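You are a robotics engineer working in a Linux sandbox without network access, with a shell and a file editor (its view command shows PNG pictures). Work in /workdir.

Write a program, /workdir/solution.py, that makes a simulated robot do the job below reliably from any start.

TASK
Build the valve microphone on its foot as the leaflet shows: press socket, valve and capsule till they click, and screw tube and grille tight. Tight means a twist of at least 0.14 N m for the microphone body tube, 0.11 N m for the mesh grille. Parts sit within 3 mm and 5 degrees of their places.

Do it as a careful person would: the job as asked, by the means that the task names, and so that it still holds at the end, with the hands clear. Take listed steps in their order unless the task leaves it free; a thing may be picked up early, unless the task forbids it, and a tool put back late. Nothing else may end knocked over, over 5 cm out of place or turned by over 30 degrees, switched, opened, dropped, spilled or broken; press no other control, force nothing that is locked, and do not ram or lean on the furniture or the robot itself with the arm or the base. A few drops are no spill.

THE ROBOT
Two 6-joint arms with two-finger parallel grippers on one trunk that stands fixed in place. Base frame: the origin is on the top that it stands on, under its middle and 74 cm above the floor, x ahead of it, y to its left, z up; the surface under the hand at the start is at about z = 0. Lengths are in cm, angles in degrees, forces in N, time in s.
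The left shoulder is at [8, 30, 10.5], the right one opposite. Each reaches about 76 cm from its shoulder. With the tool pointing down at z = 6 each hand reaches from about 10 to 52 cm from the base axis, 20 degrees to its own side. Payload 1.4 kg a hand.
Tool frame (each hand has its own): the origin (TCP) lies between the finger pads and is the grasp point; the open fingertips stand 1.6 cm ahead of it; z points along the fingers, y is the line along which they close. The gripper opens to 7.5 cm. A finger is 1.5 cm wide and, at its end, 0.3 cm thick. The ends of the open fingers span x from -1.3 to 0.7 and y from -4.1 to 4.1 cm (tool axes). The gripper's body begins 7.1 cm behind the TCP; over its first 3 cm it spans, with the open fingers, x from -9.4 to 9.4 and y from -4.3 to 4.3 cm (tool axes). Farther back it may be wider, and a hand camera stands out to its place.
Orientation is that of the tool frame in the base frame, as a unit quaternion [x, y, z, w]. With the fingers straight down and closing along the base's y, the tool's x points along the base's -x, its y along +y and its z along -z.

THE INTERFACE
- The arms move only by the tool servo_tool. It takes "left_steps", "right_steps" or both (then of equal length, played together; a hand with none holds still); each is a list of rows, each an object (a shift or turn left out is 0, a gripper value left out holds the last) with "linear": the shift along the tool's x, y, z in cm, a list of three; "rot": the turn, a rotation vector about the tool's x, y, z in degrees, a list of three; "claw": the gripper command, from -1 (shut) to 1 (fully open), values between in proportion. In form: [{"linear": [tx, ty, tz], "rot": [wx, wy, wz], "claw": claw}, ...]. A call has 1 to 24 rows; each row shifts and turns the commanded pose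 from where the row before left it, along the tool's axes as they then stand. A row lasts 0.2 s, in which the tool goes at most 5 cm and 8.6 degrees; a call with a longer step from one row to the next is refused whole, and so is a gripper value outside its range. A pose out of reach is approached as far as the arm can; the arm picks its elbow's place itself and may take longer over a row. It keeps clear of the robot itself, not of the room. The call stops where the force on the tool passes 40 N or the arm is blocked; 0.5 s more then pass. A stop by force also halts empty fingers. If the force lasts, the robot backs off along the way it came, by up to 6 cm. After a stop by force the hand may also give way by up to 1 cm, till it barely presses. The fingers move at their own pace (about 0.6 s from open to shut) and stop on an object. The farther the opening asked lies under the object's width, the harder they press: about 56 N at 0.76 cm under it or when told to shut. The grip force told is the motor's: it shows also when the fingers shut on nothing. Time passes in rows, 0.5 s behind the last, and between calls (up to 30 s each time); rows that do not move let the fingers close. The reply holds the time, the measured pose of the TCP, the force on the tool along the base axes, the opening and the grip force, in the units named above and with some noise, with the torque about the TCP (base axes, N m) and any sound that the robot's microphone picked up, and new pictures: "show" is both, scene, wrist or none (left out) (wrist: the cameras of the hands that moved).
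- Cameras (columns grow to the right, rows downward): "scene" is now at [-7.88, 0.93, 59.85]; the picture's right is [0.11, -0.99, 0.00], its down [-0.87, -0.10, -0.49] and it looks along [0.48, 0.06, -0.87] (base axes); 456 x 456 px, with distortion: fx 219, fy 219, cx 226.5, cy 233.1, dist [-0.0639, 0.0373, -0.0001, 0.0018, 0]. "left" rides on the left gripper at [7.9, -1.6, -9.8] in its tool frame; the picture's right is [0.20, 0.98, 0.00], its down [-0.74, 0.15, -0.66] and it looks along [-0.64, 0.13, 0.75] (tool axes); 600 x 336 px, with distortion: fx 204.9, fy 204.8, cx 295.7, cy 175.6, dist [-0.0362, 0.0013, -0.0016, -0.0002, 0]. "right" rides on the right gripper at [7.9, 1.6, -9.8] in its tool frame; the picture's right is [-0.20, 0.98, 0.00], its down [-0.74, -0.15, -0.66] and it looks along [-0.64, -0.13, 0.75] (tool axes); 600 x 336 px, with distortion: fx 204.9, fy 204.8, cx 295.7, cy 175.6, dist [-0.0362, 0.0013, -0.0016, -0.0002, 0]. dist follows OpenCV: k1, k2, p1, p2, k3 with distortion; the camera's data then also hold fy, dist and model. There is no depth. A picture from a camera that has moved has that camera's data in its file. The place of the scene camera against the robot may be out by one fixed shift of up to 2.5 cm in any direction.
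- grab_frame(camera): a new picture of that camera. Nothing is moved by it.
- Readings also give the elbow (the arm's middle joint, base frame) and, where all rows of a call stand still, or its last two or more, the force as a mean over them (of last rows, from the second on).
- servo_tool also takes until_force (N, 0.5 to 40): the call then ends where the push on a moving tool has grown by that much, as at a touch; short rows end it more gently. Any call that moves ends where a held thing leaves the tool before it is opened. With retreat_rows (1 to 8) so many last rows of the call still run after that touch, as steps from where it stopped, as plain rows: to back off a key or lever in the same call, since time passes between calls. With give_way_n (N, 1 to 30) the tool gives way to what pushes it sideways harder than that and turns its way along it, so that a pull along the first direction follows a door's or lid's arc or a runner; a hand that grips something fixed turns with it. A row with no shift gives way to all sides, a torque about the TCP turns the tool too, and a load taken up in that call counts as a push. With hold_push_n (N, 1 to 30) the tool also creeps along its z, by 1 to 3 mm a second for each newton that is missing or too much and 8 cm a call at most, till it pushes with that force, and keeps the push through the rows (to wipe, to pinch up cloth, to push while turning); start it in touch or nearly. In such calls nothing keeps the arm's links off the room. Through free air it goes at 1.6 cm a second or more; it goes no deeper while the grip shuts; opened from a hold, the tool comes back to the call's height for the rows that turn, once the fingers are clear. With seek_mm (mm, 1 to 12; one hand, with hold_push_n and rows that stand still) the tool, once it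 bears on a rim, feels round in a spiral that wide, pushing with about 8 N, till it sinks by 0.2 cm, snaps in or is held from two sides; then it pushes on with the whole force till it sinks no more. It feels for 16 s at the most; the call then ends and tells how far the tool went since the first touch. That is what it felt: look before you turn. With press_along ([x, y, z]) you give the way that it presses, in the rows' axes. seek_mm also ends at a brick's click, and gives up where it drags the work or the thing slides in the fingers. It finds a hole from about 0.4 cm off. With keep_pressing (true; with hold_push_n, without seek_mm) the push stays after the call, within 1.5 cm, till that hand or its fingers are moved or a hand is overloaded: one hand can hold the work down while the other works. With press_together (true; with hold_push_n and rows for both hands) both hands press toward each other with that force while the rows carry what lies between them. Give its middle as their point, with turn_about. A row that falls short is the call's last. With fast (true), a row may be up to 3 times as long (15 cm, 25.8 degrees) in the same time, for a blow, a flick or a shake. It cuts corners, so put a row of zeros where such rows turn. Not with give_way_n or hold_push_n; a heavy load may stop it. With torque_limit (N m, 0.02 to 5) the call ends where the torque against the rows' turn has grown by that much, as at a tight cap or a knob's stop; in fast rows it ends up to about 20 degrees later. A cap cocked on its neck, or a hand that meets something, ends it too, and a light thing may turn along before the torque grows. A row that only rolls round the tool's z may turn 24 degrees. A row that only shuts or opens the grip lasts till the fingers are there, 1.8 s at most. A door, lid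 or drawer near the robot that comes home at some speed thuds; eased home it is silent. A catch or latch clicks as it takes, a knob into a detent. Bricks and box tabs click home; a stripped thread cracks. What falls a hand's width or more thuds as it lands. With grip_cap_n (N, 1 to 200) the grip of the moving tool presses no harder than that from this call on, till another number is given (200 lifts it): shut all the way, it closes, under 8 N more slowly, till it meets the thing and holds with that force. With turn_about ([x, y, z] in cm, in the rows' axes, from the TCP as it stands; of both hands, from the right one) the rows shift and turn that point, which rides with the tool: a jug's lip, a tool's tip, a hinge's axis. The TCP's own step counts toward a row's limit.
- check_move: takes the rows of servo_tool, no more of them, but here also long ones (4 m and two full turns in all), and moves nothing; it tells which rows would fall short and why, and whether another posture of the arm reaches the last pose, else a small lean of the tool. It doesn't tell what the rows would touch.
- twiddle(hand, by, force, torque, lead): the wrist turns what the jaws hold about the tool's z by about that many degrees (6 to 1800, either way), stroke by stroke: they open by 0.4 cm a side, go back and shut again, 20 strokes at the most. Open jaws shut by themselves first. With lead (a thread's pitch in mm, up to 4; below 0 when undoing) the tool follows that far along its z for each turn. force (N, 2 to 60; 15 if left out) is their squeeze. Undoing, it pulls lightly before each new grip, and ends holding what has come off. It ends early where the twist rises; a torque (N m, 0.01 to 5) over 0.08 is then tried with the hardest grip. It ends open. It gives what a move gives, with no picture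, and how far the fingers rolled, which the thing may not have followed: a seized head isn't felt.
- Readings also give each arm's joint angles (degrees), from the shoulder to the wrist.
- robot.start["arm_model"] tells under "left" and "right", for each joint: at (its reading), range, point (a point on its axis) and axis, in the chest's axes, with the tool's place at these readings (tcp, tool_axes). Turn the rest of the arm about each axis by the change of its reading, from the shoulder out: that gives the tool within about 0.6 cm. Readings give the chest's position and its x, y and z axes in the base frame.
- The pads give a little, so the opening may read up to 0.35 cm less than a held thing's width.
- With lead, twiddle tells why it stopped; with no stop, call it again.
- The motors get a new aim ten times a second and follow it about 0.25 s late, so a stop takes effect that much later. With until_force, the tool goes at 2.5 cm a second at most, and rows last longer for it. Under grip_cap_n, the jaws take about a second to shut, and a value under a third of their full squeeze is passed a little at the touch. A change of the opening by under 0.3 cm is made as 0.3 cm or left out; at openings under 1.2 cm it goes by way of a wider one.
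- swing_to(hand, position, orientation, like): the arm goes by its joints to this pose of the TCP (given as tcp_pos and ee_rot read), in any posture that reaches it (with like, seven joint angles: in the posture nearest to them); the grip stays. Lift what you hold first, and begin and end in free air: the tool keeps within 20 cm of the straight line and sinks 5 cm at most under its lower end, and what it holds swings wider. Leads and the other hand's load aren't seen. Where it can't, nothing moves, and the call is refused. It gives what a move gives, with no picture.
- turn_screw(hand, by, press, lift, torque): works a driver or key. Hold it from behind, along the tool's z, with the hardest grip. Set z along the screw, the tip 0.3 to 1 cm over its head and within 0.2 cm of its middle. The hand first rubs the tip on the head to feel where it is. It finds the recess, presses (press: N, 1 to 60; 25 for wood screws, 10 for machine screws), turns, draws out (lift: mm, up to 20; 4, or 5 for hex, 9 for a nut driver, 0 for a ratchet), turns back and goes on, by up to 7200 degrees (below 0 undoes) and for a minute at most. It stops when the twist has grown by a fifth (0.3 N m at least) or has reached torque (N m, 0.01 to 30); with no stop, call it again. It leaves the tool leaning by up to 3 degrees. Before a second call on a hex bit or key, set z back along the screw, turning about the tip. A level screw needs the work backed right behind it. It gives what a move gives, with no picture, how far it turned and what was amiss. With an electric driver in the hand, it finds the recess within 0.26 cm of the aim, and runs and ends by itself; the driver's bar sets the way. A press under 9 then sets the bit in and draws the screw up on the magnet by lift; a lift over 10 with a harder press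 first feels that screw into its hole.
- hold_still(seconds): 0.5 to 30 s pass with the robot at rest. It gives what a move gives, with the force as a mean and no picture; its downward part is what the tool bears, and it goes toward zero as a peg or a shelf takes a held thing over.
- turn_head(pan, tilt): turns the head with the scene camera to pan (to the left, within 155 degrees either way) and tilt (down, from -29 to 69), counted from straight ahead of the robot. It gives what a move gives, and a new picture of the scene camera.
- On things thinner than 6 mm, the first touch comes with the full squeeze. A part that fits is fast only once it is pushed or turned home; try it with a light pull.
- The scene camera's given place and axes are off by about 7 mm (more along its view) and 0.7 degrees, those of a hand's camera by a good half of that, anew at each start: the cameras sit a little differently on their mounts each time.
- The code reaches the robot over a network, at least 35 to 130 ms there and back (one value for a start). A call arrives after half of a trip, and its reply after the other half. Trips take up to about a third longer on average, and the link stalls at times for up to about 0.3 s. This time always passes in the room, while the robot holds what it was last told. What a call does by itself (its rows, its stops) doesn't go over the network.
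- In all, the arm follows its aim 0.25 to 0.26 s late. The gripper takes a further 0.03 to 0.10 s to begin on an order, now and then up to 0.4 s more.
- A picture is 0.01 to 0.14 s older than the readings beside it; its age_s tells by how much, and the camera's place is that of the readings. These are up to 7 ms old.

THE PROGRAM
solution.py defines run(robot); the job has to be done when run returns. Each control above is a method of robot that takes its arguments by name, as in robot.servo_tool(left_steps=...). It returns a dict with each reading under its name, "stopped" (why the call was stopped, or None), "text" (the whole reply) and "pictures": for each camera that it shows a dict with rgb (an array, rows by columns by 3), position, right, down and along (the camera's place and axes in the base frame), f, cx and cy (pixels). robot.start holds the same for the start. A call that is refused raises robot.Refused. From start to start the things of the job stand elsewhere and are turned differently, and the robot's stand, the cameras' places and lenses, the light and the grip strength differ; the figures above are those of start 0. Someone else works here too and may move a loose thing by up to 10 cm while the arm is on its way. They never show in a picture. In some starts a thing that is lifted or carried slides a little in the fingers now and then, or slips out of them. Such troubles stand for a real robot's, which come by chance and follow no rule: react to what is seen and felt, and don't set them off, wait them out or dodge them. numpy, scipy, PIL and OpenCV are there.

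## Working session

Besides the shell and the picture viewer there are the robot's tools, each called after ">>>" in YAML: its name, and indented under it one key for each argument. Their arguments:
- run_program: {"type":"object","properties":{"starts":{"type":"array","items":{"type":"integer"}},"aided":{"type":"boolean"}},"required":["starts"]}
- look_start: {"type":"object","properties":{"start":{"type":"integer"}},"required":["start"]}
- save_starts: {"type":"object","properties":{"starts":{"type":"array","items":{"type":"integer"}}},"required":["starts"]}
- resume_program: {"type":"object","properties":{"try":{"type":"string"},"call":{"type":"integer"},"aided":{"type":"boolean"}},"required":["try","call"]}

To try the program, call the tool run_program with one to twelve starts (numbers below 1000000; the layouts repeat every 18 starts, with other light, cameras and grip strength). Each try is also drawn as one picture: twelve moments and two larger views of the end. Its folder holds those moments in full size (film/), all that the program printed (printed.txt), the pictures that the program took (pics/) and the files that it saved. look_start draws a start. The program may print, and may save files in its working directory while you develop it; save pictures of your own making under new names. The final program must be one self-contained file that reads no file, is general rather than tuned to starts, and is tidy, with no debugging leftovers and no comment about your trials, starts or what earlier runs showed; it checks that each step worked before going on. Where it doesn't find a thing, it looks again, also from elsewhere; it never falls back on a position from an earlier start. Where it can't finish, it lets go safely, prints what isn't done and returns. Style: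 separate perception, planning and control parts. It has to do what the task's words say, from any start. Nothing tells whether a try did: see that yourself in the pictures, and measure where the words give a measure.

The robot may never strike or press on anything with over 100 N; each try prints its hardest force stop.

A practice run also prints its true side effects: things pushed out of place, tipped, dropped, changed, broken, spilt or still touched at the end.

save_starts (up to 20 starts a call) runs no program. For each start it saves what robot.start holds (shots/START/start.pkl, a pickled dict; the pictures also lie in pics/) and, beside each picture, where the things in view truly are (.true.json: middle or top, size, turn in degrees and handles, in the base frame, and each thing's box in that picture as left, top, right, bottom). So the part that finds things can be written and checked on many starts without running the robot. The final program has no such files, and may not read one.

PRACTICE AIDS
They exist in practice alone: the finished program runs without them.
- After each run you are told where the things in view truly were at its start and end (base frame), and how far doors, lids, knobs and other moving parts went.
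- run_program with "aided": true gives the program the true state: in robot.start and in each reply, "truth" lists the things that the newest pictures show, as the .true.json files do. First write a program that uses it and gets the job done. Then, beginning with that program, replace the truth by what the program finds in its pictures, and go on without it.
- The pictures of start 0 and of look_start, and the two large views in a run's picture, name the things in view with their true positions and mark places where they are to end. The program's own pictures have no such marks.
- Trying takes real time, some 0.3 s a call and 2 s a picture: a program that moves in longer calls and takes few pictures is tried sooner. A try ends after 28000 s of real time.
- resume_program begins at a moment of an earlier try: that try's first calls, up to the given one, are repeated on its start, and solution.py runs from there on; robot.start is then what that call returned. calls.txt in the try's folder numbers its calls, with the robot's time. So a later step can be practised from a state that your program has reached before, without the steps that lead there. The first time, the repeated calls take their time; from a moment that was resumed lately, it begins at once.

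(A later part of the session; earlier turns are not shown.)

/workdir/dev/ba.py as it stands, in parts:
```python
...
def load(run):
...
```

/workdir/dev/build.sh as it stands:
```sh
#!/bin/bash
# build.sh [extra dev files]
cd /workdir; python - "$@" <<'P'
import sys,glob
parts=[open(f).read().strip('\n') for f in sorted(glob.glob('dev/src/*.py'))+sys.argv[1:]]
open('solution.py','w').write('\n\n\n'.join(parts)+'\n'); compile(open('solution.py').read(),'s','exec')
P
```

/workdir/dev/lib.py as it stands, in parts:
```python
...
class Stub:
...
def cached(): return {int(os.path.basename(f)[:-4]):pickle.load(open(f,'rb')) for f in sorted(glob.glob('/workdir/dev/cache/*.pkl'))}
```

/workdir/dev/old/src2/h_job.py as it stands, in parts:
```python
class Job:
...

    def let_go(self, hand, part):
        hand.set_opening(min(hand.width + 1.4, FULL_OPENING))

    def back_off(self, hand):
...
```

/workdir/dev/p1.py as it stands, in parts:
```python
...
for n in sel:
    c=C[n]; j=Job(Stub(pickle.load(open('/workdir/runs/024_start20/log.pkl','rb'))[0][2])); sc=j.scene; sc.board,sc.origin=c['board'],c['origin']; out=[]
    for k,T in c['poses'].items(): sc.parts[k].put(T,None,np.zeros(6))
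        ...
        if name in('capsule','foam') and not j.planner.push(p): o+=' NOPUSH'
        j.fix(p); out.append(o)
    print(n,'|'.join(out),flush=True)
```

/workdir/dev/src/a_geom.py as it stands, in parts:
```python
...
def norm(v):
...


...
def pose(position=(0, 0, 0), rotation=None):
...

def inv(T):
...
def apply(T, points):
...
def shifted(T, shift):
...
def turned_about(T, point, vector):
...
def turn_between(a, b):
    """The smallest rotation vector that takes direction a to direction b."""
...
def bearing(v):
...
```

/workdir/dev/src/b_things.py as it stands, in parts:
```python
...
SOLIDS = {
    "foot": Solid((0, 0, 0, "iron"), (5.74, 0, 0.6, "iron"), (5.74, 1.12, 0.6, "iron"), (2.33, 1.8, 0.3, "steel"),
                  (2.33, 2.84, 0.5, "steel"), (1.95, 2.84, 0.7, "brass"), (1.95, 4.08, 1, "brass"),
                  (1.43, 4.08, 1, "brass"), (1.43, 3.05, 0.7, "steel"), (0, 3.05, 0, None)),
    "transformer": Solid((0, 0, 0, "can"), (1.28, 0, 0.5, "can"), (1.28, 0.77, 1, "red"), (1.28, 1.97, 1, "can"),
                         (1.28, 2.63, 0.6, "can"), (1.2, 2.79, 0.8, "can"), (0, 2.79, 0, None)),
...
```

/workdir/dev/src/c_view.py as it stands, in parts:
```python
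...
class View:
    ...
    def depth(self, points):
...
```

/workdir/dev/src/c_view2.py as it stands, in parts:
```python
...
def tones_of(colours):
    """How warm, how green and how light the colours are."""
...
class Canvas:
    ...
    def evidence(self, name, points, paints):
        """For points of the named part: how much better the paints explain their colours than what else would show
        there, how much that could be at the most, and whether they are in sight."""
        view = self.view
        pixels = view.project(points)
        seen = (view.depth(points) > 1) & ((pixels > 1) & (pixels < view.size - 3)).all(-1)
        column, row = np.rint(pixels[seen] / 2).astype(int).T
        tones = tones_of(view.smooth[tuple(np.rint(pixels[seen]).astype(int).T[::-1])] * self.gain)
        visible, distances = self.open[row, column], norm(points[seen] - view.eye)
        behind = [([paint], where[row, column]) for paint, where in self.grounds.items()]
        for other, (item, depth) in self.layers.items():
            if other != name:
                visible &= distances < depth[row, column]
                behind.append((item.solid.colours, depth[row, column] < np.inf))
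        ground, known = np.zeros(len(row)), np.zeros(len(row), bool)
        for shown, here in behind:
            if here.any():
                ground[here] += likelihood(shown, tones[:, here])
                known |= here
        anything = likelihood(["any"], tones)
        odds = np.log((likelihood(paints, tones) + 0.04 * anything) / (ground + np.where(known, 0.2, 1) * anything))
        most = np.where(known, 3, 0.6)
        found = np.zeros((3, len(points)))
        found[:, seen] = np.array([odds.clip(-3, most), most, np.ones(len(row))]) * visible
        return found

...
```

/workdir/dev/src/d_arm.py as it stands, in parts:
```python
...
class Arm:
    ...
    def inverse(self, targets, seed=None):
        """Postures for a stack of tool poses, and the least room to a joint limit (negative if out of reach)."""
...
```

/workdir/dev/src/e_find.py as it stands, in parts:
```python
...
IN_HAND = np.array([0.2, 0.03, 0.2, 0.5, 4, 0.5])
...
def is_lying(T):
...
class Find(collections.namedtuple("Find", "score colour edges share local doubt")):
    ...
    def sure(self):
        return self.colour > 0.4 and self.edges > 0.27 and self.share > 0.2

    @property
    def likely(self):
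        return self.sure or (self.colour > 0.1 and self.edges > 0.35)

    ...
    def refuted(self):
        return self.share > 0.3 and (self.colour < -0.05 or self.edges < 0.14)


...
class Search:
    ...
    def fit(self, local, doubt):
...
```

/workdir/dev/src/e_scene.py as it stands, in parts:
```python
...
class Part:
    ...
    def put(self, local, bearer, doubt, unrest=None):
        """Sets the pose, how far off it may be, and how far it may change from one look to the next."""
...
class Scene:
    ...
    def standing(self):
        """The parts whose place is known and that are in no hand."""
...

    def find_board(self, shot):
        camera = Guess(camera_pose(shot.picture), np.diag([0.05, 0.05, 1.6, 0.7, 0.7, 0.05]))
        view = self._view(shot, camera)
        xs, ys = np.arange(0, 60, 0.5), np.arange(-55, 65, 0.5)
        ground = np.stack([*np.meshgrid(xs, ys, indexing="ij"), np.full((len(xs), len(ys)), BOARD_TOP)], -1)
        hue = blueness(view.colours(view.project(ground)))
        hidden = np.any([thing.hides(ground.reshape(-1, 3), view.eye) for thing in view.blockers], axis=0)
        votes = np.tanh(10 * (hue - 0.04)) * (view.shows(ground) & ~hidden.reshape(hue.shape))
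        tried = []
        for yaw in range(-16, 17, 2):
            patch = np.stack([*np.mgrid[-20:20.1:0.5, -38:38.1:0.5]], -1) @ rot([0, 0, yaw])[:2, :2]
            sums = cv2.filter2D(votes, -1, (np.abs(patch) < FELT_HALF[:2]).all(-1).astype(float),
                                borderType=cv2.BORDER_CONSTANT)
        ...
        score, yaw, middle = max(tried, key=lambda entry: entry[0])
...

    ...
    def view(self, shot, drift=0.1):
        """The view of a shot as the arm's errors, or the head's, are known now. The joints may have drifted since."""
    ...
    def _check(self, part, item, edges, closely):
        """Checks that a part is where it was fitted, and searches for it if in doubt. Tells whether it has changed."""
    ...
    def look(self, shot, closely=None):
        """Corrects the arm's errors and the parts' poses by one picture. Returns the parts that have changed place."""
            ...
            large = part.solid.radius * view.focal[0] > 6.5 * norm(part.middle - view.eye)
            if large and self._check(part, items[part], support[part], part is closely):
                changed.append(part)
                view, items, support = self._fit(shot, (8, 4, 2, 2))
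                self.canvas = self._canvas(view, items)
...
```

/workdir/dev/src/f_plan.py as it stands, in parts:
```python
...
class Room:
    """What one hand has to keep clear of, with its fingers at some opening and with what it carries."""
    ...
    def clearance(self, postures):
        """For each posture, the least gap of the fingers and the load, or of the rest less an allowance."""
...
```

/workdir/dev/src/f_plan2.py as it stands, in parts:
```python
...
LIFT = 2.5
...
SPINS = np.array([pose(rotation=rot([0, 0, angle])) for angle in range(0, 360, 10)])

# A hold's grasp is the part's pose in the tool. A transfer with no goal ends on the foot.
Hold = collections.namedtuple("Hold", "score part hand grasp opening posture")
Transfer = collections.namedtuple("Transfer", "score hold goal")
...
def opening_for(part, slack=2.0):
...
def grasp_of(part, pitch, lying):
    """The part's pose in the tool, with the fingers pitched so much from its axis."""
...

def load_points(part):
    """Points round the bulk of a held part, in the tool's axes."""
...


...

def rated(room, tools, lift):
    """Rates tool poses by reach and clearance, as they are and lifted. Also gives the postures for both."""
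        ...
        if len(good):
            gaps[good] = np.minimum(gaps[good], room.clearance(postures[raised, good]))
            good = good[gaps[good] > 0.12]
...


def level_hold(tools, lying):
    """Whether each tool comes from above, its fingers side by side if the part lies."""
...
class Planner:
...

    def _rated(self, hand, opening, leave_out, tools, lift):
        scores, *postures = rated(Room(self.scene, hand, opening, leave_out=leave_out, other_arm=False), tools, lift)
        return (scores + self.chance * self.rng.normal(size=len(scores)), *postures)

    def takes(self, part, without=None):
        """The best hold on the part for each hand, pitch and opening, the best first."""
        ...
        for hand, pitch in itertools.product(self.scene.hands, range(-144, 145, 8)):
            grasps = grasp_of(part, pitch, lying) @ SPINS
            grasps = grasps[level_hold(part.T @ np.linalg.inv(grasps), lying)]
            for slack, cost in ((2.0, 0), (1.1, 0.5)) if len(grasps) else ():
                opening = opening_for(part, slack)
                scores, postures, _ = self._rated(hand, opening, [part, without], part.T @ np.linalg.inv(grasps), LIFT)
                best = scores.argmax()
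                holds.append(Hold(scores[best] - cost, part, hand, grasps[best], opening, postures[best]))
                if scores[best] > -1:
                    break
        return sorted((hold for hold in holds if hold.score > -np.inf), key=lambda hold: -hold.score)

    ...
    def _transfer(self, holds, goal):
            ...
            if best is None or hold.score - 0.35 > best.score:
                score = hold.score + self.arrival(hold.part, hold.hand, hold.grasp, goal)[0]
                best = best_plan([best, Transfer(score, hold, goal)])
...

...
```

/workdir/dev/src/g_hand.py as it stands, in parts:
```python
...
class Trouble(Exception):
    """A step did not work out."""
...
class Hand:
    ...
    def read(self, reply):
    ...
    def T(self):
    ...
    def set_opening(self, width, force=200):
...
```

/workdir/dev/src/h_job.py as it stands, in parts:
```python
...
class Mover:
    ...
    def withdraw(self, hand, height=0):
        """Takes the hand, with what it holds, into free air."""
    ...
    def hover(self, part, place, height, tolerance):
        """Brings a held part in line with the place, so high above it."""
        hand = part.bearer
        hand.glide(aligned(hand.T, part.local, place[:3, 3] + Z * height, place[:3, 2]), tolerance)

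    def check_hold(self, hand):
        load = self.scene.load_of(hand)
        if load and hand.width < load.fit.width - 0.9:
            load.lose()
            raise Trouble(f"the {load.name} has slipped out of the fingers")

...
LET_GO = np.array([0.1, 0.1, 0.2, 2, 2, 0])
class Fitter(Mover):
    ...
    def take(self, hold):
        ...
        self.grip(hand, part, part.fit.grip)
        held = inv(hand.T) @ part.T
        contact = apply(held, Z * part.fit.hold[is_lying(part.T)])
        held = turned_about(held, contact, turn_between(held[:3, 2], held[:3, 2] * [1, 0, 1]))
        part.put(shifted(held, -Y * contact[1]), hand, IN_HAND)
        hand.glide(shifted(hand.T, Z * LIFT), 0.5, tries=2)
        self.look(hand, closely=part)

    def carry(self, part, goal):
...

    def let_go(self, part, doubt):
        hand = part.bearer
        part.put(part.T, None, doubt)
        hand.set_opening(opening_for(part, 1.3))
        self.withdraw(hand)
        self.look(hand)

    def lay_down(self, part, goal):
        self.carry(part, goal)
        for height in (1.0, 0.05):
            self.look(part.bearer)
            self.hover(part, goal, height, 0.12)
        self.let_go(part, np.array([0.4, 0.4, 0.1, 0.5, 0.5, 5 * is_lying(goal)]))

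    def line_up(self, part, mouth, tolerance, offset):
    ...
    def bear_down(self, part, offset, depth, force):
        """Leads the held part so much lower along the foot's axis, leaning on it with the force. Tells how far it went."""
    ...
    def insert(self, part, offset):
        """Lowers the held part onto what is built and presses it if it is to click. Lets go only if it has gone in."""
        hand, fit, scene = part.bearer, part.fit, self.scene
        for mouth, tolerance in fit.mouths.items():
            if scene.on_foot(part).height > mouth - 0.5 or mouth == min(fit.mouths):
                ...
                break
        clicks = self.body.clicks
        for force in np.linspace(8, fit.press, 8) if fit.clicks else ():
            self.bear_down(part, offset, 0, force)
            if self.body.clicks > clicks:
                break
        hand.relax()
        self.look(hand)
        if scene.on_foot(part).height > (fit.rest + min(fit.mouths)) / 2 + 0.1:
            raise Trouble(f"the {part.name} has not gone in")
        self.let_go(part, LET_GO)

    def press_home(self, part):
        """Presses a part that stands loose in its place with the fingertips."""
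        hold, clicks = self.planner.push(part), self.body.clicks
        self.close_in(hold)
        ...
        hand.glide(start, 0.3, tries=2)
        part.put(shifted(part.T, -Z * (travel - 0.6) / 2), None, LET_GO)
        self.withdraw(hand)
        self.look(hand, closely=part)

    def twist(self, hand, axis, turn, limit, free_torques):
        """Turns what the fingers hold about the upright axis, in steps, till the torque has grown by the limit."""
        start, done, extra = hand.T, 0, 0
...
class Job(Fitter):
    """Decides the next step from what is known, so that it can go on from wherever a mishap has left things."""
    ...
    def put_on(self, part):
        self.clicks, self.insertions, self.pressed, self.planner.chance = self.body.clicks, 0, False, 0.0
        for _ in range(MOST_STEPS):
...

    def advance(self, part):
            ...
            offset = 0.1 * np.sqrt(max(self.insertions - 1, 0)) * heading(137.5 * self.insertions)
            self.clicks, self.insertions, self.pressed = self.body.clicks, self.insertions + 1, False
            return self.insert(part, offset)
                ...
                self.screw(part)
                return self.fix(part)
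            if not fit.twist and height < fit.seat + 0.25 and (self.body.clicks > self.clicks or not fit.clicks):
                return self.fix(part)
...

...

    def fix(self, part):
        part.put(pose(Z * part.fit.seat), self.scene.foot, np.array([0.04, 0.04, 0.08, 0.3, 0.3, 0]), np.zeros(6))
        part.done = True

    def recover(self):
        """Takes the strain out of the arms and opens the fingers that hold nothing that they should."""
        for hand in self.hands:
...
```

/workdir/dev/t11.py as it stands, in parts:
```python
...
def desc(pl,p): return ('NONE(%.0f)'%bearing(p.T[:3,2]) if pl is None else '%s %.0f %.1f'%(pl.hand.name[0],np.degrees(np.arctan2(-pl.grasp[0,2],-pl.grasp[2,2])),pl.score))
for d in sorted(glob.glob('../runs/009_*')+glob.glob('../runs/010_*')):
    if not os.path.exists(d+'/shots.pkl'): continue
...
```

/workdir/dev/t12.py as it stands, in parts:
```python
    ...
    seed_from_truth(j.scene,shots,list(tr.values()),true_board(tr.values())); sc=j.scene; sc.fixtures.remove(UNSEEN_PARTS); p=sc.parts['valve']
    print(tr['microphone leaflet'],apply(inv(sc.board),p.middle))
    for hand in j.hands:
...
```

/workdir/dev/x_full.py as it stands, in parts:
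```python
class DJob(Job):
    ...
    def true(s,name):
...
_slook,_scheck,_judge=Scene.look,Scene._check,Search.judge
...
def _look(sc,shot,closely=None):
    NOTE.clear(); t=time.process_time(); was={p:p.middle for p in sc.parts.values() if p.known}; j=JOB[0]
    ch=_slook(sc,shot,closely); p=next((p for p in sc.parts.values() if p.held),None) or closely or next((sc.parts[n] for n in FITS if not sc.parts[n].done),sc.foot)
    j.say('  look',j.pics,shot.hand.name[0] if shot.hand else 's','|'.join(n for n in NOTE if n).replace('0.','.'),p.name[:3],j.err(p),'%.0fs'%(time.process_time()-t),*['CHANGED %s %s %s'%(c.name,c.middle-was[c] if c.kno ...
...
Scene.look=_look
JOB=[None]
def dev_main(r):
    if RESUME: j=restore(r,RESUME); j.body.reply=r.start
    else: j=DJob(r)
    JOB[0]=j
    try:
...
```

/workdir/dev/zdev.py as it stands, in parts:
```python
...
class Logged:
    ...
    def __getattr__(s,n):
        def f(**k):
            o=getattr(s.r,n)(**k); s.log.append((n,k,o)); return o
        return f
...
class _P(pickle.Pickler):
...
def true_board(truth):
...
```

View /tmp/a.png

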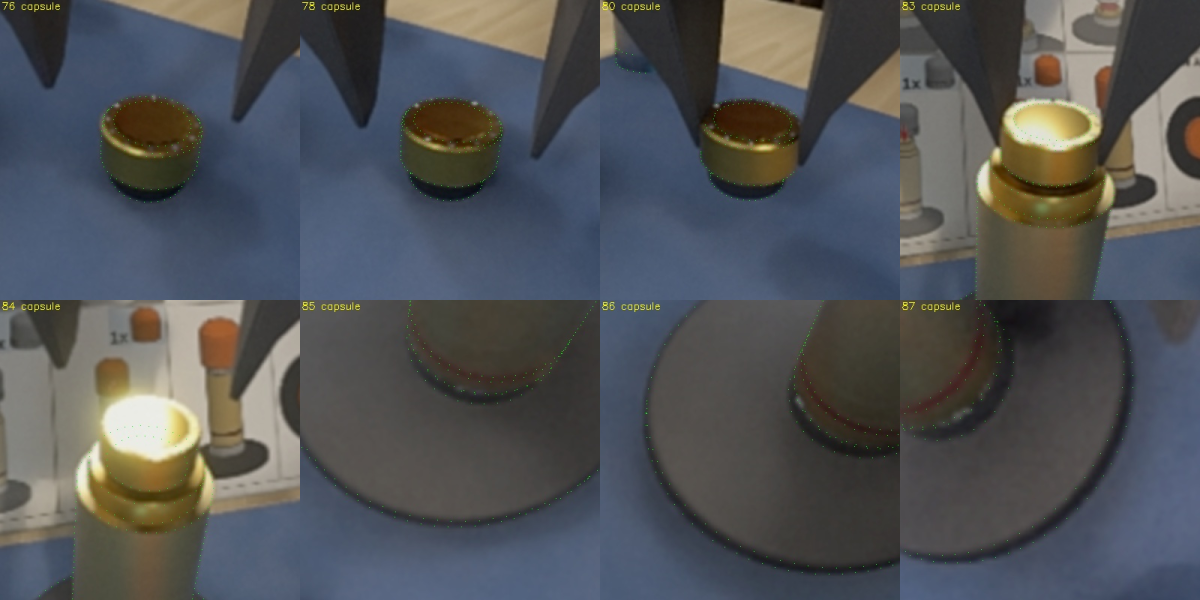

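```bash
cd /workdir/dev; export OMP_NUM_THREADS=1; df -h /workdir | tail -1; du -sh ../runs/025_start10; python - <<'P'
f='x_full.py'; s=open(f).read()
s=s.replace("    ch=_slook(sc,shot,closely);","    record(j,shot,closely); ch=_slook(sc,shot,closely);")
s=s.replace("JOB=[None]","""JOB=[None]
def record(j,shot,closely):
    os.makedirs('rec',exist_ok=True); c,j.scene.canvas,r=j.scene.canvas,None,j.body.reply; j.body.reply={k:v for k,v in r.items() if k!='pictures'}
    s=copy.copy(shot); s.picture=dict(shot.picture,rgb=cv2.imencode('.png',shot.picture['rgb'])[1])
    _P(open(f'rec/{j.pics:03d}.pkl','wb')).dump((j,s,closely,{n:j.true(n) for n in SOLIDS})); j.scene.canvas,j.body.reply=c,r""")
open(f,'w').write(s)
f='zdev.py'; s=open(f).read()
s=s.replace("s.log.append((n,k,o)); return o","s.log.append((n,k,{a:b for a,b in o.items() if a!='pictures'})); return o")
open(f,'w').write(s)
P
cat >> lib.py <<'P'
class DJob(Job): pass
def unpickle(path):
    class U(pickle.Unpickler):
        def persistent_load(s,p): return None if p[0]=='robot' else SOLIDS[p[1]] if p[0]=='solid' else globals()[p[1]]
    return U(open(path if path[0]=='/' else glob.glob('/workdir/runs/'+path)[0],'rb')).load()
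def rec(run,k):
    j,s,c,t=unpickle(f'{run}/rec/{k:03d}.pkl'); s.picture['rgb']=cv2.imdecode(s.picture['rgb'],1); return j,s,c,t
P
cat > t.py <<'P'
from lib import *
j=unpickle('025_start10/ck_36.pkl'); p=j.scene.parts['transformer']; h=p.bearer; print(p.local)
room=Room(j.scene,h,opening_for(p,1.0),leave_out=[p],other_arm=False); tools=j.scene.foot.T@pose(Z*3.17)@SPINS@inv(p.local)
for l in (0,2.4):
    q,r=h.arm.inverse(pose(Z*l)@tools); print(r.round(0),room.clearance(q))
P
python t.py; sed -n 10,12p ../runs/025_start10/steps.txt
```

```text
/dev/vda        252G  3.2G   78G   4% /
152M	../runs/025_start10
[[-0.92 -0.   -0.39  0.64]
 [-0.    1.   -0.    0.03]
 [ 0.39  0.   -0.92  2.67]
 [ 0.    0.    0.    1.  ]]
[ 22.  24.  25.  27.  25.  21.  15.   5.  -5. -15. -25. -34. -43. -51. -60. -56. -47. -39. -30. -21. -12.  -2.   8.  14.  18.  23.  27.  27.  25.  23.  22.  21.  20.  20.  20.  21.] [ 0.05  0.05  0.05  0.05  0.05  0.05  0.05  0.05 -0.46 -0.84 -0.78  0.05  0.05  0.05  0.05  0.05 -0.39 -0.64 -0.53 -0.07  0.05  0.05  0.05  0.05  0.05  0.05  0.05  0.05  0.05  0.05  0.05  0.05  0.05
  0.05  0.05  0.05]
[ 21.  23.  24.  24.  20.  15.  11.   5.  -5. -15. -25. -34. -43. -51. -60. -56. -47. -39. -30. -21. -12.  -2.   5.   9.  13.  17.  22.  26.  24.  22.  21.  20.  19.  19.  19.  20.] [2.45 2.45 2.45 2.45 2.45 2.45 2.45 2.45 1.75 1.56 1.57 2.21 2.45 2.45 1.96 1.02 0.41 0.16 0.27 0.73 1.54 2.45 2.45 2.45 2.45 2.45 2.45 2.45 2.45 2.45 2.45 2.45 2.45 2.45 2.45 2.45]
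      grille err [-0.04  0.01  0.02] tilt 0/0 
      foam err [ 0.01 -0.05  0.  ] tilt 1/0
  24   68.8 > take transformer
```

```bash
cd /workdir/dev; export OMP_NUM_THREADS=1; python - <<'P'
def sub(f,*pairs):
    s=open('src/'+f).read()
    for a,b in zip(pairs[::2],pairs[1::2]):
        assert a in s,(f,a); s=s.replace(a,b)
    open('src/'+f,'w').write(s)
open('sub.py','w').write('''def sub(f,*pairs):
    f='/workdir/dev/'+('' if f[0] in 'xz' else 'src/')+f; s=open(f).read()
    for a,b in zip(pairs[::2],pairs[1::2]):
        assert a in s,(f,a); s=s.replace(a,b)
    open(f,'w').write(s)
''')
sub('c_view2.py','''        tones = tones_of(view.smooth[tuple(np.rint(pixels[seen]).astype(int).T[::-1])] * self.gain)
        visible, distances = self.open[row, column], norm(points[seen] - view.eye)
''','''        colours = view.smooth[tuple(np.rint(pixels[seen]).astype(int).T[::-1])]
        tones, glare = tones_of(colours * self.gain), np.median(colours, axis=1) > 235
        visible, distances = self.open[row, column] & ~glare, norm(points[seen] - view.eye)
        alike = np.zeros(len(row), bool)
''','''                behind.append((item.solid.colours, depth[row, column] < np.inf))
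''','''                behind.append((item.solid.colours, depth[row, column] < np.inf))
                alike |= behind[-1][1]
''','''        most = np.where(known, 3, 0.6)
''','''        most = np.select([alike, known], [0.8, 3], 0.6)
''','odds.clip(-3, most)','odds.clip(np.where(alike, -0.8, -3), most)')
sub('e_find.py','''(self.colour < -0.05 or self.edges < 0.14)''','''(self.edges < 0.14 or (self.colour < -0.05 and self.edges < 0.38))''',
'''        return self.colour > 0.4 and self.edges > 0.27 and self.share > 0.2
''','''        return self.share > 0.2 and self.edges > 0.27 and self.colour > (0.4 if self.edges < 0.42 else 0.1)
''','self.sure or (self.colour > 0.1 and self.edges > 0.35)','self.sure or (self.colour > 0.1 and self.edges > 0.35) or (self.colour > 0.6 and self.edges > 0.22)')
sub('f_plan2.py','def rated(room, tools, lift):','def rated(room, tools, lift, allowance):','room.clearance(postures[raised, good]))','room.clearance(postures[raised, good]) + allowance)',
'''    def _rated(self, hand, opening, leave_out, tools, lift):
        scores, *postures = rated(Room(self.scene, hand, opening, leave_out=leave_out, other_arm=False), tools, lift)
''','''    def _rated(self, hand, opening, leave_out, tools, lift):
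        room = Room(self.scene, hand, opening, leave_out=leave_out, other_arm=False)
        scores, *postures = rated(room, tools, lift, 0.3 * leave_out[0].held)
''')
sub('e_scene.py','''            if large and self._check(part, items[part], support[part], part is closely):
                changed.append(part)
''','''            before = part.T
            if large and self._check(part, items[part], support[part], part is closely):
                if not part.known or norm(apply(part.T - before, [0 * Z, Z * part.solid.length])).max() > 1.2:
                    changed.append(part)
''')
sub('h_job.py','''    def let_go(self, part, doubt):
        hand = part.bearer
        part.put(part.T, None, doubt)
        hand.set_opening(opening_for(part, 1.3))
''','''    def let_go(self, hand, part):
        hand.set_opening(opening_for(part, 1.3))
''','''        self.carry(part, goal)
        for height in (1.0, 0.05):
            self.look(part.bearer)
            self.hover(part, goal, height, 0.12)
        self.let_go(part, np.array([0.4, 0.4, 0.1, 0.5, 0.5, 5 * is_lying(goal)]))
''','''        hand = part.bearer
        self.carry(part, goal)
        for height in (1.0, 0.0):
            self.look(hand)
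            self.hover(part, goal, height, 0.12)
        part.put(goal, None, np.array([0.4, 0.4, 0.04, 0.4, 0.4, 5 * is_lying(goal)]))
        self.let_go(hand, part)
''','''            raise Trouble(f"the {part.name} has not gone in")
        self.let_go(part, LET_GO)
''','''            raise Trouble(f"the {part.name} has not gone in")
        part.put(part.T, None, LET_GO)
        if fit.clicks and self.body.clicks > clicks:
            scene.fix(part)
        self.let_go(hand, part)
''','''    def fix(self, part):
        part.put(pose(Z * part.fit.seat), self.scene.foot, np.array([0.04, 0.04, 0.08, 0.3, 0.3, 0]), np.zeros(6))
        part.done = True

''','','return self.fix(part)','return scene.fix(part)',
'''        part.put(shifted(part.T, -Z * (travel - 0.6) / 2), None, LET_GO)
        self.withdraw(hand)
        self.look(hand, closely=part)
''','''        part.put(shifted(part.T, -Z * (travel - 0.6) / 2), None, LET_GO)
        if part.fit.clicks and self.body.clicks > clicks:
            self.scene.fix(part)
        self.withdraw(hand)
        self.look(hand, closely=part)
''',"if not fit.twist and height < fit.seat + 0.25 and (self.body.clicks > self.clicks or not fit.clicks):","if not (fit.twist or fit.clicks) and height < fit.seat + 0.25:",
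"self.clicks, self.insertions, self.pressed, self.planner.chance = self.body.clicks, 0, False, 0.0","self.insertions, self.pressed, self.planner.chance = 0, False, 0.0",
"self.clicks, self.insertions, self.pressed = self.body.clicks, self.insertions + 1, False","self.insertions, self.pressed = self.insertions + 1, False",
'''        clicks = self.body.clicks
        for force in np.linspace(8, fit.press, 8) if fit.clicks else ():
            self.bear_down(part, offset, 0, force)
            if self.body.clicks > clicks:
                break
''','''        for force in np.linspace(8, fit.press, 8) if fit.clicks else ():
            if self.body.clicks == clicks:
                self.bear_down(part, offset, 0, force)
''',"hand, fit, scene = part.bearer, part.fit, self.scene\n","hand, fit, scene, clicks = part.bearer, part.fit, self.scene, self.body.clicks\n")
sub('e_scene.py','''    def find_board(''','''    def fix(self, part):
        """Notes that the part is home on the foot."""
        part.put(pose(Z * part.fit.seat), self.foot, np.array([0.04, 0.04, 0.08, 0.3, 0.3, 0]), np.zeros(6))
        part.done = True

    def find_board(''')
P
sed -i 's/j.fix(p)/sc.fix(p)/' p1.py; cat > t.py <<'P'
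from lib import *
C=cached()
for n in (24,26):
    c=C[n]; j=Job(Stub(pickle.load(open('/workdir/runs/024_start20/log.pkl','rb'))[0][2])); sc=j.scene; sc.board,sc.origin=c['board'],c['origin']
    for k,T in c['poses'].items(): sc.parts[k].put(T,None,np.zeros(6))
    sc.fix(sc.parts['transformer']); sc.fix(sc.parts['socket']); p=sc.parts['valve']
    print(n,{q.name:(apply(inv(sc.board),q.middle).round(1).tolist(),round(bearing(q.T[:3,2])) if is_lying(q.T) else None) for q in sc.standing()})
    for w in [None]+[sc.parts[k] for k in('tube','capsule','grille','foam','foot')]: print(w and w.name,[(h.hand.name[0],round(h.score,1),round(np.degrees(np.arctan2(-h.grasp[0,2],-h.grasp[2,2])))) for h in j.planner.takes(p,w)][:6])
P
python t.py; cd ..; dev/build.sh dev/zdev.py dev/x_full.py
```

```text
24 {'foot': ([0.0, -0.0, 3.2], None), 'transformer': ([0.0, -0.0, 5.7], None), 'socket': ([0.0, -0.0, 7.3], None), 'valve': ([10.5, 3.4, 2.1], -153), 'tube': ([-2.9, -11.3, 3.6], -157), 'capsule': ([-10.3, 9.4, 2.2], None), 'grille': ([7.9, -27.1, 3.5], None), 'foam': ([-15.5, -14.9, 2.8], None)}
None []
tube []
capsule []
grille []
foam []
foot []
26 {'foot': ([0.0, 0.0, 3.2], None), 'transformer': ([0.0, 0.0, 5.7], None), 'socket': ([0.0, 0.0, 7.3], None), 'valve': ([10.4, 2.9, 2.1], 22), 'tube': ([3.1, -18.0, 3.5], -77), 'capsule': ([-9.5, -24.2, 2.2], None), 'grille': ([3.2, -30.2, 3.6], None), 'foam': ([-13.2, -12.4, 3.6], None)}
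None []
tube []
capsule []
grille []
foam []
foot []
```

```bash
cd /workdir/dev; export OMP_NUM_THREADS=1; cat > t.py <<'P'
from lib import *
C=cached()
for d in sorted(glob.glob('../runs/024_*')+glob.glob('../runs/010_*')+glob.glob('../runs/009_*')):
    tr={t['name']:t for l in pickle.load(open(d+'/log.pkl','rb')) for t in l[2].get('truth',[])}; b=true_board(tr.values()); l=tr['microphone leaflet']
    print(d[-2:],apply(inv(b),l['centre']).round(1)[:2],round(l['yaw']+90-bearing(b[:3,0])),round(b[0,3]),end=' | ')
print()
for n in (24,26):
    c=C[n]; j=Job(Stub(pickle.load(open('/workdir/runs/024_start20/log.pkl','rb'))[0][2])); sc=j.scene; sc.board,sc.origin=c['board'],c['origin']
    for k,T in c['poses'].items(): sc.parts[k].put(T,None,np.zeros(6))
    sc.fix(sc.parts['transformer']); sc.fix(sc.parts['socket']); p=sc.parts['valve']
    for h in j.hands:
      for skew in (0,15,30,45):
        G=[];K=[]
        for pitch in range(-144,145,8):
          for sk in {skew,-skew}:
            for hold in (2.0,2.8,3.4):
                g=grasp_of(p,pitch,True)@pose(Z*(2.8-hold))@SPINS; t=p.T@np.linalg.inv(g); t=t[(t[:,2,2]<-.3)&(np.abs(t[:,2,1])<.4)]
                G+=[turned_about(x,p.middle,Z*sk) for x in t]; K+=[(pitch,sk,hold,round(x[2,1],2)) for x in t]
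        q,r=h.arm.inverse(np.array(G)); gap=Room(sc,h,4.05,leave_out=[p],other_arm=False).clearance(q); gap[r<2]=-9
        print(n,h.name,skew,[(K[i],round(gap[i],2)) for i in np.argsort(-gap)[:2]])
P
python t.py | sed 's/np.float64//g'
```

```text
t0 [23.8 -2.1] 0 31 | t1 [23.1  0. ] 0 31 | 11 [24.   2.3] 0 31 | 15 [23.9 10. ] -1 31 | 16 [23.7  0.1] -1 26 | 17 [24.8  0.1] 0 29 | t2 [25.1  5.5] 5 29 | t3 [23.1  0. ] 0 31 | t4 [24.4  2.7] -1 25 | t5 [23.1  0. ] 0 31 | t9 [23.1  0. ] 0 31 | 20 [25.1  5.5] 5 29 | 24 [23.3  1.8] -1 31 | 25 [23.7 -3.8] 0 31 | 26 [23.1  0. ] 0 31 | 28 [23.4 -1.5] 1 26 | 30 [23.8  0.6] -1 31 | 31 [23.4 -1.3] 1 31 | 32 [23.3 -2.7] -1 31 | 33 [23.9 10. ] -1 31 | 34 [23.8  0.1] -1 26 | 
24 left 0 [((-56, 0, 3.4, (0.0)), (0.15)), ((-64, 0, 3.4, (0.0)), (-0.02))]
24 left 15 [((-64, 15, 3.4, (0.0)), (0.21)), ((-64, 15, 2.8, (0.0)), (0.21))]
24 left 30 [((88, 30, 3.4, (-0.0)), (0.45)), ((88, 30, 2.8, (-0.0)), (0.45))]
24 left 45 [((88, 45, 3.4, (-0.0)), (0.45)), ((88, 45, 2.8, (-0.0)), (0.45))]
24 right 0 [((-72, 0, 3.4, (0.0)), (-0.42)), ((-72, 0, 3.4, (-0.34)), (-0.48))]
24 right 15 [((-64, 15, 3.4, (0.0)), (0.21)), ((-72, -15, 3.4, (0.0)), (0.17))]
24 right 30 [((-72, -30, 3.4, (0.0)), (0.28)), ((-64, 30, 3.4, (0.0)), (0.21))]
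24 right 45 [((80, -45, 3.4, (-0.0)), (0.34)), ((72, -45, 3.4, (-0.0)), (0.34))]
26 left 0 [((120, 0, 2.0, (0.09)), (-0.02)), ((128, 0, 2.0, (0.09)), (-0.11))]
26 left 15 [((112, 15, 2.0, (-0.09)), (0.03)), ((120, 15, 2.0, (0.09)), (-0.02))]
26 left 30 [((-88, 30, 3.4, (0.09)), (0.23)), ((-88, 30, 2.8, (0.09)), (0.23))]
26 left 45 [((-88, 45, 2.8, (-0.09)), (0.27)), ((-88, 45, 2.0, (-0.09)), (0.24))]
26 right 0 [((128, 0, 2.0, (0.26)), (-0.78)), ((128, 0, 2.0, (0.09)), (-0.89))]
26 right 15 [((120, 15, 2.0, (0.09)), (-0.02)), ((128, 15, 2.8, (0.09)), (-0.06))]
26 right 30 [((120, -30, 3.4, (0.09)), (-0.02)), ((120, -30, 2.8, (0.09)), (-0.02))]
26 right 45 [((112, 45, 2.0, (-0.09)), (0.03)), ((120, 45, 3.4, (0.09)), (0.01))]
```

```bash
cd /workdir/dev; export OMP_NUM_THREADS=1; python - <<'P'
from sub import sub
sub('f_plan2.py','''            grasps = grasp_of(part, pitch, lying) @ SPINS
            grasps = grasps[level_hold(part.T @ np.linalg.inv(grasps), lying)]
            for slack, cost in ((2.0, 0), (1.1, 0.5)) if len(grasps) else ():
                opening = opening_for(part, slack)
                scores, postures, _ = self._rated(hand, opening, [part, without], part.T @ np.linalg.inv(grasps), LIFT)
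                best = scores.argmax()
                holds.append(Hold(scores[best] - cost, part, hand, grasps[best], opening, postures[best]))
                if scores[best] > -1:
                    break
''','''            square = part.T @ np.linalg.inv(grasp_of(part, pitch, lying) @ SPINS)
            square = square[level_hold(square, lying)]
            for slack, skew, cost in TAKING_STYLES if len(square) else ():
                if skew and not (lying and part.name == "valve"):
                    break
                tools = turned_about(pose(), apply(part.T, Z * part.fit.hold[lying]), Z * skew) @ square
                opening = opening_for(part, slack)
                scores, postures, _ = self._rated(hand, opening, [part, without], tools, LIFT)
                best = scores.argmax()
                holds.append(Hold(scores[best] - cost, part, hand, inv(tools[best]) @ part.T, opening, postures[best]))
                if scores[best] > -1:
                    break
''','''
# A hold's grasp''','''
# Ways to open the fingers round a part: how much wider than it, how far askew to it, and what that costs.
TAKING_STYLES = ((2.0, 0, 0), (1.1, 0, 0.5), (2.9, 30, 1.0), (2.9, -30, 1.0))

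# A hold's grasp''','''def load_points(''','''def centred(part, grasp):
    """The grasp once the closing fingers have brought the part's axis midway between them."""
    contact = apply(grasp, Z * part.fit.hold[is_lying(part.T)])
    return shifted(turned_about(grasp, contact, turn_between(grasp[:3, 2], grasp[:3, 2] * [1, 0, 1])), -Y * contact[1])


def load_points(''','hold.hand, hold.grasp, goal)[0]','hold.hand, centred(hold.part, hold.grasp), goal)[0]')
sub('h_job.py','''        held = inv(hand.T) @ part.T
        contact = apply(held, Z * part.fit.hold[is_lying(part.T)])
        held = turned_about(held, contact, turn_between(held[:3, 2], held[:3, 2] * [1, 0, 1]))
        part.put(shifted(held, -Y * contact[1]), hand, IN_HAND)
''','''        part.put(centred(part, inv(hand.T) @ part.T), hand, IN_HAND)
''')
P
python p1.py 24,26,20; cd ..; dev/build.sh dev/zdev.py dev/x_full.py
```

```text
24 tra l8 -1.0|soc l8 -1.0|val l88 -2.3(4s)> l56 -1.6|tub l72 -1.9 S120|cap r24 -1.1|gri r24 -0.8 S120|foa l32 -0.8
26 tra l8 -0.9|soc l-0 -1.0|val l-91 -2.8> l56 -1.7|tub r72 -1.8 S120|cap l16 -1.1|gri l32 -0.8 S90|foa l32 -1.0
20 tra l-0 -0.9|soc l8 -1.0|val l-96 -2.5(5s)> l56 -1.8|tub l56n -2.5 S120|cap l16 -1.1|gri l24 -0.9 S120|foa r40 -1.3
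```

>>> run_program:
  starts: [1,2,3,6,8,15]
  aided: true

```text
start 1: the program ran to its end; ended at 2002 s after 1278 calls; force stops 0; side effects: none; picture: runs/026_start1/film.png
truly, at the start (base frame, cm): microphone foot middle [28.3, -1.3, 3.2], turned 90.0 degrees; output transformer middle [27.4, 23.1, 2.5], turned 102.0 degrees; foam pop shield middle [25.3, -14.6, 3.9], turned -90.0 degrees; valve socket middle [37.0, 24.0, 2.0], turned 108.0 degrees; glass valve middle [39.4, 6.1, 2.2], turned 71.0 degrees; microphone body tube middle [39.1, -1.8, 3.5], turned -130.0 degrees; microphone capsule middle [19.6, 10.9, 2.2], turned 46.0 degrees; mesh grille middle [37.5, -23.7, 3.5], turned 177.0 degrees; microphone leaflet middle [53.9, 7.9, 13.3], turned -90.0 degrees; microphone kit board middle [30.8, 7.9, 0.8], turned -90.0 degrees; yellow kids t-shirt middle [31.2, 52.7, 2.7], its own corners (two of the hem, then the upper outer ends) [[24.3, 54.2, 0.1], [37.8, 63.7, 0.7], [38.8, 50.0, 0.2], [31.0, 51.4, 0.1]], the middle of its top edge [37.4, 49.9, 0.6], 20% lying open; stickers stock case middle [73.5, -20.0, 4.0], turned 0.0 degrees
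truly, at the end (base frame, cm): microphone foot middle [29.9, -2.3, 3.2], turned 93.0 degrees; foam pop shield middle [29.9, -2.2, 17.6], turned -81.0 degrees; microphone body tube middle [29.9, -2.3, 9.5], turned -50.0 degrees; mesh grille middle [29.9, -2.3, 16.2], turned -145.0 degrees; yellow kids t-shirt middle [31.2, 52.7, 2.7], its own corners (two of the hem, then the upper outer ends) [[24.3, 54.2, 0.1], [37.8, 63.7, 0.7], [38.8, 50.0, 0.2], [31.0, 51.4, 0.1]], the middle of its top edge [37.4, 49.9, 0.6], 20% lying open; microphone kit board middle [30.8, 7.9, 0.8], turned -90.0 degrees
capsule: the foot is not where it was
capsule: the foot is not where it was
capsule: the foot is not where it was
capsule: the capsule cannot be lined up
capsule: the foot is not where it was
capsule: the foot is not where it was
done ['foam'] calls 1279 time 2001.5 cpu 107

start 2: the program ran to its end; ended at 1356 s after 906 calls; force stops 0; side effects: none; picture: runs/026_start2/film.png
truly, at the start (base frame, cm): microphone foot middle [25.7, 13.8, 3.2], turned 171.0 degrees; output transformer middle [33.3, 25.9, 2.5], turned -27.0 degrees; foam pop shield middle [12.4, -9.2, 3.3], turned 70.0 degrees; valve socket middle [38.0, 3.5, 2.0], turned -179.0 degrees; glass valve middle [27.0, 31.8, 2.2], turned 90.0 degrees; microphone body tube middle [36.4, 12.7, 3.5], turned 152.0 degrees; microphone capsule middle [20.1, -5.0, 2.2], turned 87.0 degrees; mesh grille middle [27.4, -19.0, 3.5], turned -163.0 degrees; microphone leaflet middle [54.4, 15.6, 13.3], turned -89.0 degrees; microphone kit board middle [29.0, 11.9, 0.8], turned -94.0 degrees; yellow kids t-shirt middle [31.2, 57.7, 2.7], its own corners (two of the hem, then the upper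 outer ends) [[24.3, 59.2, 0.1], [37.8, 68.7, 0.7], [38.8, 55.0, 0.2], [31.0, 56.4, 0.1]], the middle of its top edge [37.4, 54.9, 0.6], 20% lying open; stickers stock case middle [73.5, -15.0, 4.0], turned 0.0 degrees
truly, at the end (base frame, cm): microphone foot middle [25.6, 13.7, 3.2], turned 169.0 degrees; foam pop shield middle [25.6, 13.6, 17.6], turned -31.0 degrees; microphone body tube middle [25.6, 13.7, 9.5], turned 155.0 degrees; mesh grille middle [25.6, 13.7, 16.2], turned -163.0 degrees; yellow kids t-shirt middle [31.2, 57.7, 2.7], its own corners (two of the hem, then the upper outer ends) [[24.3, 59.2, 0.1], [37.8, 68.7, 0.7], [38.8, 55.0, 0.2], [31.0, 56.4, 0.1]], the middle of its top edge [37.4, 54.9, 0.6], 20% lying open; microphone kit board middle [29.0, 11.9, 0.8], turned -94.0 degrees; microphone leaflet middle [54.4, 15.6, 13.3], turned -89.0 degrees
valve: the valve cannot be put down as it is held
grille: the grille is not where it was
done ['foam'] calls 907 time 1355.9 cpu 84

start 3: the program ran to its end; ended at 1358 s after 895 calls; force stops 0; side effects: none; picture: runs/026_start3/film.png
truly, at the start (base frame, cm): microphone foot middle [26.0, 12.8, 3.2], turned 162.0 degrees; output transformer middle [40.7, 8.5, 2.5], turned -109.0 degrees; foam pop shield middle [25.9, -11.2, 3.9], turned 165.0 degrees; valve socket middle [25.7, 32.2, 2.0], turned 144.0 degrees; glass valve middle [36.5, 13.8, 2.2], turned -48.0 degrees; microphone body tube middle [32.2, -1.4, 3.5], turned 12.0 degrees; microphone capsule middle [21.9, 1.1, 2.2], turned -112.0 degrees; mesh grille middle [41.5, -16.6, 3.5], turned 39.0 degrees; microphone leaflet middle [53.9, 12.9, 13.3], turned -90.0 degrees; microphone kit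 board middle [30.8, 12.9, 0.8], turned -90.0 degrees; yellow kids t-shirt middle [31.2, 57.7, 2.7], its own corners (two of the hem, then the upper outer ends) [[24.3, 59.2, 0.1], [37.8, 68.7, 0.7], [38.8, 55.0, 0.2], [31.0, 56.4, 0.1]], the middle of its top edge [37.4, 54.9, 0.6], 20% lying open; stickers stock case middle [73.5, -15.0, 4.0], turned 0.0 degrees
truly, at the end (base frame, cm): microphone foot middle [25.8, 12.8, 3.2], turned 157.0 degrees; foam pop shield middle [25.8, 12.6, 17.6], turned 166.0 degrees; microphone body tube middle [25.8, 12.8, 9.5], turned -147.0 degrees; mesh grille middle [25.8, 12.8, 16.2], turned 74.0 degrees; yellow kids t-shirt middle [31.2, 57.7, 2.7], its own corners (two of the hem, then the upper outer ends) [[24.3, 59.2, 0.1], [37.8, 68.7, 0.7], [38.8, 55.0, 0.2], [31.0, 56.4, 0.1]], the middle of its top edge [37.4, 54.9, 0.6], 20% lying open; microphone kit board middle [30.8, 12.9, 0.8], turned -90.0 degrees
transformer: the tube is not where it was
socket: the tube is not where it was
valve: the tube is not where it was
valve: the valve is not where it was
done ['foam'] calls 896 time 1357.7 cpu 82

start 6: the program ran to its end; ended at 1452 s after 925 calls; force stops 0; side effects: none; picture: runs/026_start6/film.png
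truly, at the start (base frame, cm): microphone foot middle [30.6, 0.7, 3.2], turned -89.0 degrees; output transformer middle [40.6, 18.7, 2.5], turned -48.0 degrees; foam pop shield middle [15.4, -14.5, 2.8], turned -148.0 degrees; valve socket middle [28.1, 20.1, 2.0], turned -174.0 degrees; glass valve middle [40.7, 4.3, 2.2], turned 26.0 degrees; microphone body tube middle [27.8, -10.6, 3.5], turned -156.0 degrees; microphone capsule middle [20.1, 9.9, 2.2], turned -132.0 degrees; mesh grille middle [39.0, -26.2, 3.5], turned -139.0 degrees; yellow kids t-shirt middle [31.2, 47.7, 2.7], its own corners (two of the hem, then the upper outer ends) [[24.3, 49.2, 0.1], [37.8, 58.7, 0.7], [38.8, 45.0, 0.2], [31.0, 46.4, 0.1]], the middle of its top edge [37.4, 44.9, 0.6], 20% lying open; microphone leaflet middle [53.9, 2.9, 13.3], turned -90.0 degrees; microphone kit board middle [30.6, 0.7, 0.8], turned -89.0 degrees; stickers stock case middle [73.5, -25.0, 4.0], turned 0.0 degrees
truly, at the end (base frame, cm): microphone foot middle [30.4, 0.7, 3.2], turned -92.0 degrees; foam pop shield middle [30.4, 0.8, 17.6], turned -97.0 degrees; microphone body tube middle [30.4, 0.7, 9.5], turned 140.0 degrees; mesh grille middle [30.4, 0.7, 16.2], turned -111.0 degrees; yellow kids t-shirt middle [31.2, 47.7, 2.7], its own corners (two of the hem, then the upper outer ends) [[24.3, 49.2, 0.1], [37.8, 58.7, 0.7], [38.8, 45.0, 0.2], [31.0, 46.4, 0.1]], the middle of its top edge [37.4, 44.9, 0.6], 20% lying open
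transformer: the tube is not where it was
valve: the left hand cannot reach
valve: the valve is not where it was
tube: the tube has slipped out of the fingers
done ['foam'] calls 926 time 1451.8 cpu 85

start 8: the program ran to its end; ended at 419 s after 206 calls; force stops 0; side effects: none; picture: runs/026_start8/film.png
truly, at the start (base frame, cm): microphone foot middle [30.8, 12.9, 3.2], turned -90.0 degrees; output transformer middle [32.6, 23.5, 2.5], turned 1.0 degrees; foam pop shield middle [17.5, 0.5, 3.6], turned 62.0 degrees; valve socket middle [27.9, 33.9, 2.0], turned 92.0 degrees; glass valve middle [41.2, 15.8, 2.1], turned 114.0 degrees; microphone body tube middle [33.8, -5.1, 3.5], turned -167.0 degrees; microphone capsule middle [21.3, -11.3, 2.2], turned 171.0 degrees; mesh grille middle [34.0, -17.3, 3.5], turned -85.0 degrees; microphone leaflet middle [53.9, 12.9, 13.3], turned -90.0 degrees; microphone kit board middle [30.8, 12.9, 0.8], turned -90.0 degrees; yellow kids t-shirt middle [31.2, 57.7, 2.7], its own corners (two of the hem, then the upper outer ends) [[24.3, 59.2, 0.1], [37.8, 68.7, 0.7], [38.8, 55.0, 0.2], [31.0, 56.4, 0.1]], the middle of its top edge [37.4, 54.9, 0.6], 20% lying open; stickers stock case middle [73.5, -15.0, 4.0], turned 0.0 degrees
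truly, at the end (base frame, cm): microphone foot middle [30.8, 12.9, 3.2], turned -90.0 degrees; output transformer middle [31.1, 12.4, 6.1], turned -28.0 degrees; foam pop shield middle [17.5, 0.5, 3.6], turned 62.0 degrees; valve socket middle [31.4, 11.3, 7.2], turned 22.0 degrees; glass valve middle [42.8, -2.5, 2.1], turned 142.0 degrees; microphone body tube middle [33.9, -5.1, 3.5], turned -167.0 degrees; microphone capsule middle [21.3, -11.3, 2.2], turned 171.0 degrees; mesh grille middle [34.0, -17.3, 3.5], turned -85.0 degrees; yellow kids t-shirt middle [31.2, 57.7, 2.7], its own corners (two of the hem, then the upper outer ends) [[24.3, 59.2, 0.1], [37.8, 68.7, 0.7], [38.8, 55.0, 0.2], [31.0, 56.4, 0.1]], the middle of its top edge [37.4, 54.9, 0.6], 20% lying open; microphone kit board middle [30.8, 12.9, 0.8], turned -90.0 degrees; microphone leaflet middle [53.9, 12.9, 13.3], turned -90.0 degrees
valve: the valve cannot be put down as it is held
valve: the valve is not where it was
valve: no hand can take it to its place
valve: no hand can take it to its place
valve: no hand can take it to its place
valve: no hand can take it to its place
valve: no hand can take it to its place
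valve: no hand can take it to its place
valve: no hand can take it to its place
valve: no hand can take it to its place
valve: no hand can take it to its place
valve: no hand can take it to its place
valve: no hand can take it to its place
valve: no hand can take it to its place
valve: no hand can take it to its place
valve: no hand can take it to its place
valve: no hand can take it to its place
valve: no hand can take it to its place
valve: no hand can take it to its place
valve: no hand can take it to its place
valve: no hand can take it to its place
valve: no hand can take it to its place
valve: no hand can take it to its place
valve: no hand can take it to its place
valve: no hand can take it to its place
STOPPED the valve would not go on
done ['socket'] calls 207 time 419.4 cpu 128

start 15: the program ran to its end; ended at 370 s after 82 calls; force stops 0; side effects: none; picture: runs/026_start15/film.png
truly, at the start (base frame, cm): microphone foot middle [28.6, 13.3, 3.2], turned 149.0 degrees; output transformer middle [41.1, 27.9, 2.5], turned 45.0 degrees; foam pop shield middle [20.0, -8.4, 3.9], turned -23.0 degrees; valve socket middle [25.9, 29.1, 2.0], turned -63.0 degrees; glass valve middle [40.8, 14.0, 2.2], turned 119.0 degrees; microphone body tube middle [38.4, -0.4, 3.5], turned 99.0 degrees; microphone capsule middle [15.6, 1.2, 1.7], turned 86.0 degrees; mesh grille middle [24.7, -17.7, 3.5], turned 73.0 degrees; microphone leaflet middle [54.7, 22.9, 13.3], turned -91.0 degrees; microphone kit board middle [30.8, 12.9, 0.8], turned -90.0 degrees; yellow kids t-shirt middle [31.2, 57.7, 2.7], its own corners (two of the hem, then the upper outer ends) [[24.3, 59.2, 0.1], [37.8, 68.7, 0.7], [38.8, 55.0, 0.2], [31.0, 56.4, 0.1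]], the middle of its top edge [37.4, 54.9, 0.6], 20% lying open; stickers stock case middle [73.5, -15.0, 4.0], turned 0.0 degrees
truly, at the end (base frame, cm): microphone foot middle [28.6, 13.3, 3.2], turned 149.0 degrees; output transformer middle [41.1, 27.9, 2.5], turned 45.0 degrees; foam pop shield middle [20.0, -8.4, 3.9], turned -23.0 degrees; valve socket middle [25.9, 29.1, 2.0], turned -63.0 degrees; glass valve middle [40.8, 14.0, 2.2], turned 119.0 degrees; microphone body tube middle [38.4, -0.4, 3.5], turned 99.0 degrees; microphone capsule middle [15.6, 1.2, 1.7], turned 86.0 degrees; mesh grille middle [24.7, -17.7, 3.5], turned 73.0 degrees; yellow kids t-shirt middle [31.2, 57.7, 2.7], its own corners (two of the hem, then the upper outer ends) [[24.3, 59.2, 0.1], [37.8, 68.7, 0.7], [38.8, 55.0, 0.2], [31.0, 56.4, 0.1]], the middle of its top edge [37.4, 54.9, 0.6], 20% lying open; microphone leaflet middle [54.7, 22.9, 13.3], turned -91.0 degrees; microphone kit board middle [30.8, 12.9, 0.8], turned -90.0 degrees
transformer: the tube cannot be found
transformer: the foam cannot be found
transformer: no hand can take it to its place
transformer: no hand can take it to its place
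transformer: no hand can take it to its place
transformer: no hand can take it to its place
transformer: no hand can take it to its place
transformer: no hand can take it to its place
transformer: no hand can take it to its place
transformer: no hand can take it to its place
transformer: no hand can take it to its place
transformer: no hand can take it to its place
transformer: no hand can take it to its place
transformer: no hand can take it to its place
transformer: no hand can take it to its place
transformer: no hand can take it to its place
transformer: no hand can take it to its place
transformer: no hand can take it to its place
transformer: no hand can take it to its place
transformer: no hand can take it to its place
transformer: no hand can take it to its place
transformer: no hand can take it to its place
transformer: no hand can take it to its place
transformer: no hand can take it to its place
transformer: no hand can take it to its place
transformer: no hand can take it to its place
transformer: no hand can take it to its place
transformer: no hand can take it to its place
transformer: no hand can take it to its place
STOPPED the transformer would not go on
done [] calls 83 time 370.1 cpu 171
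```

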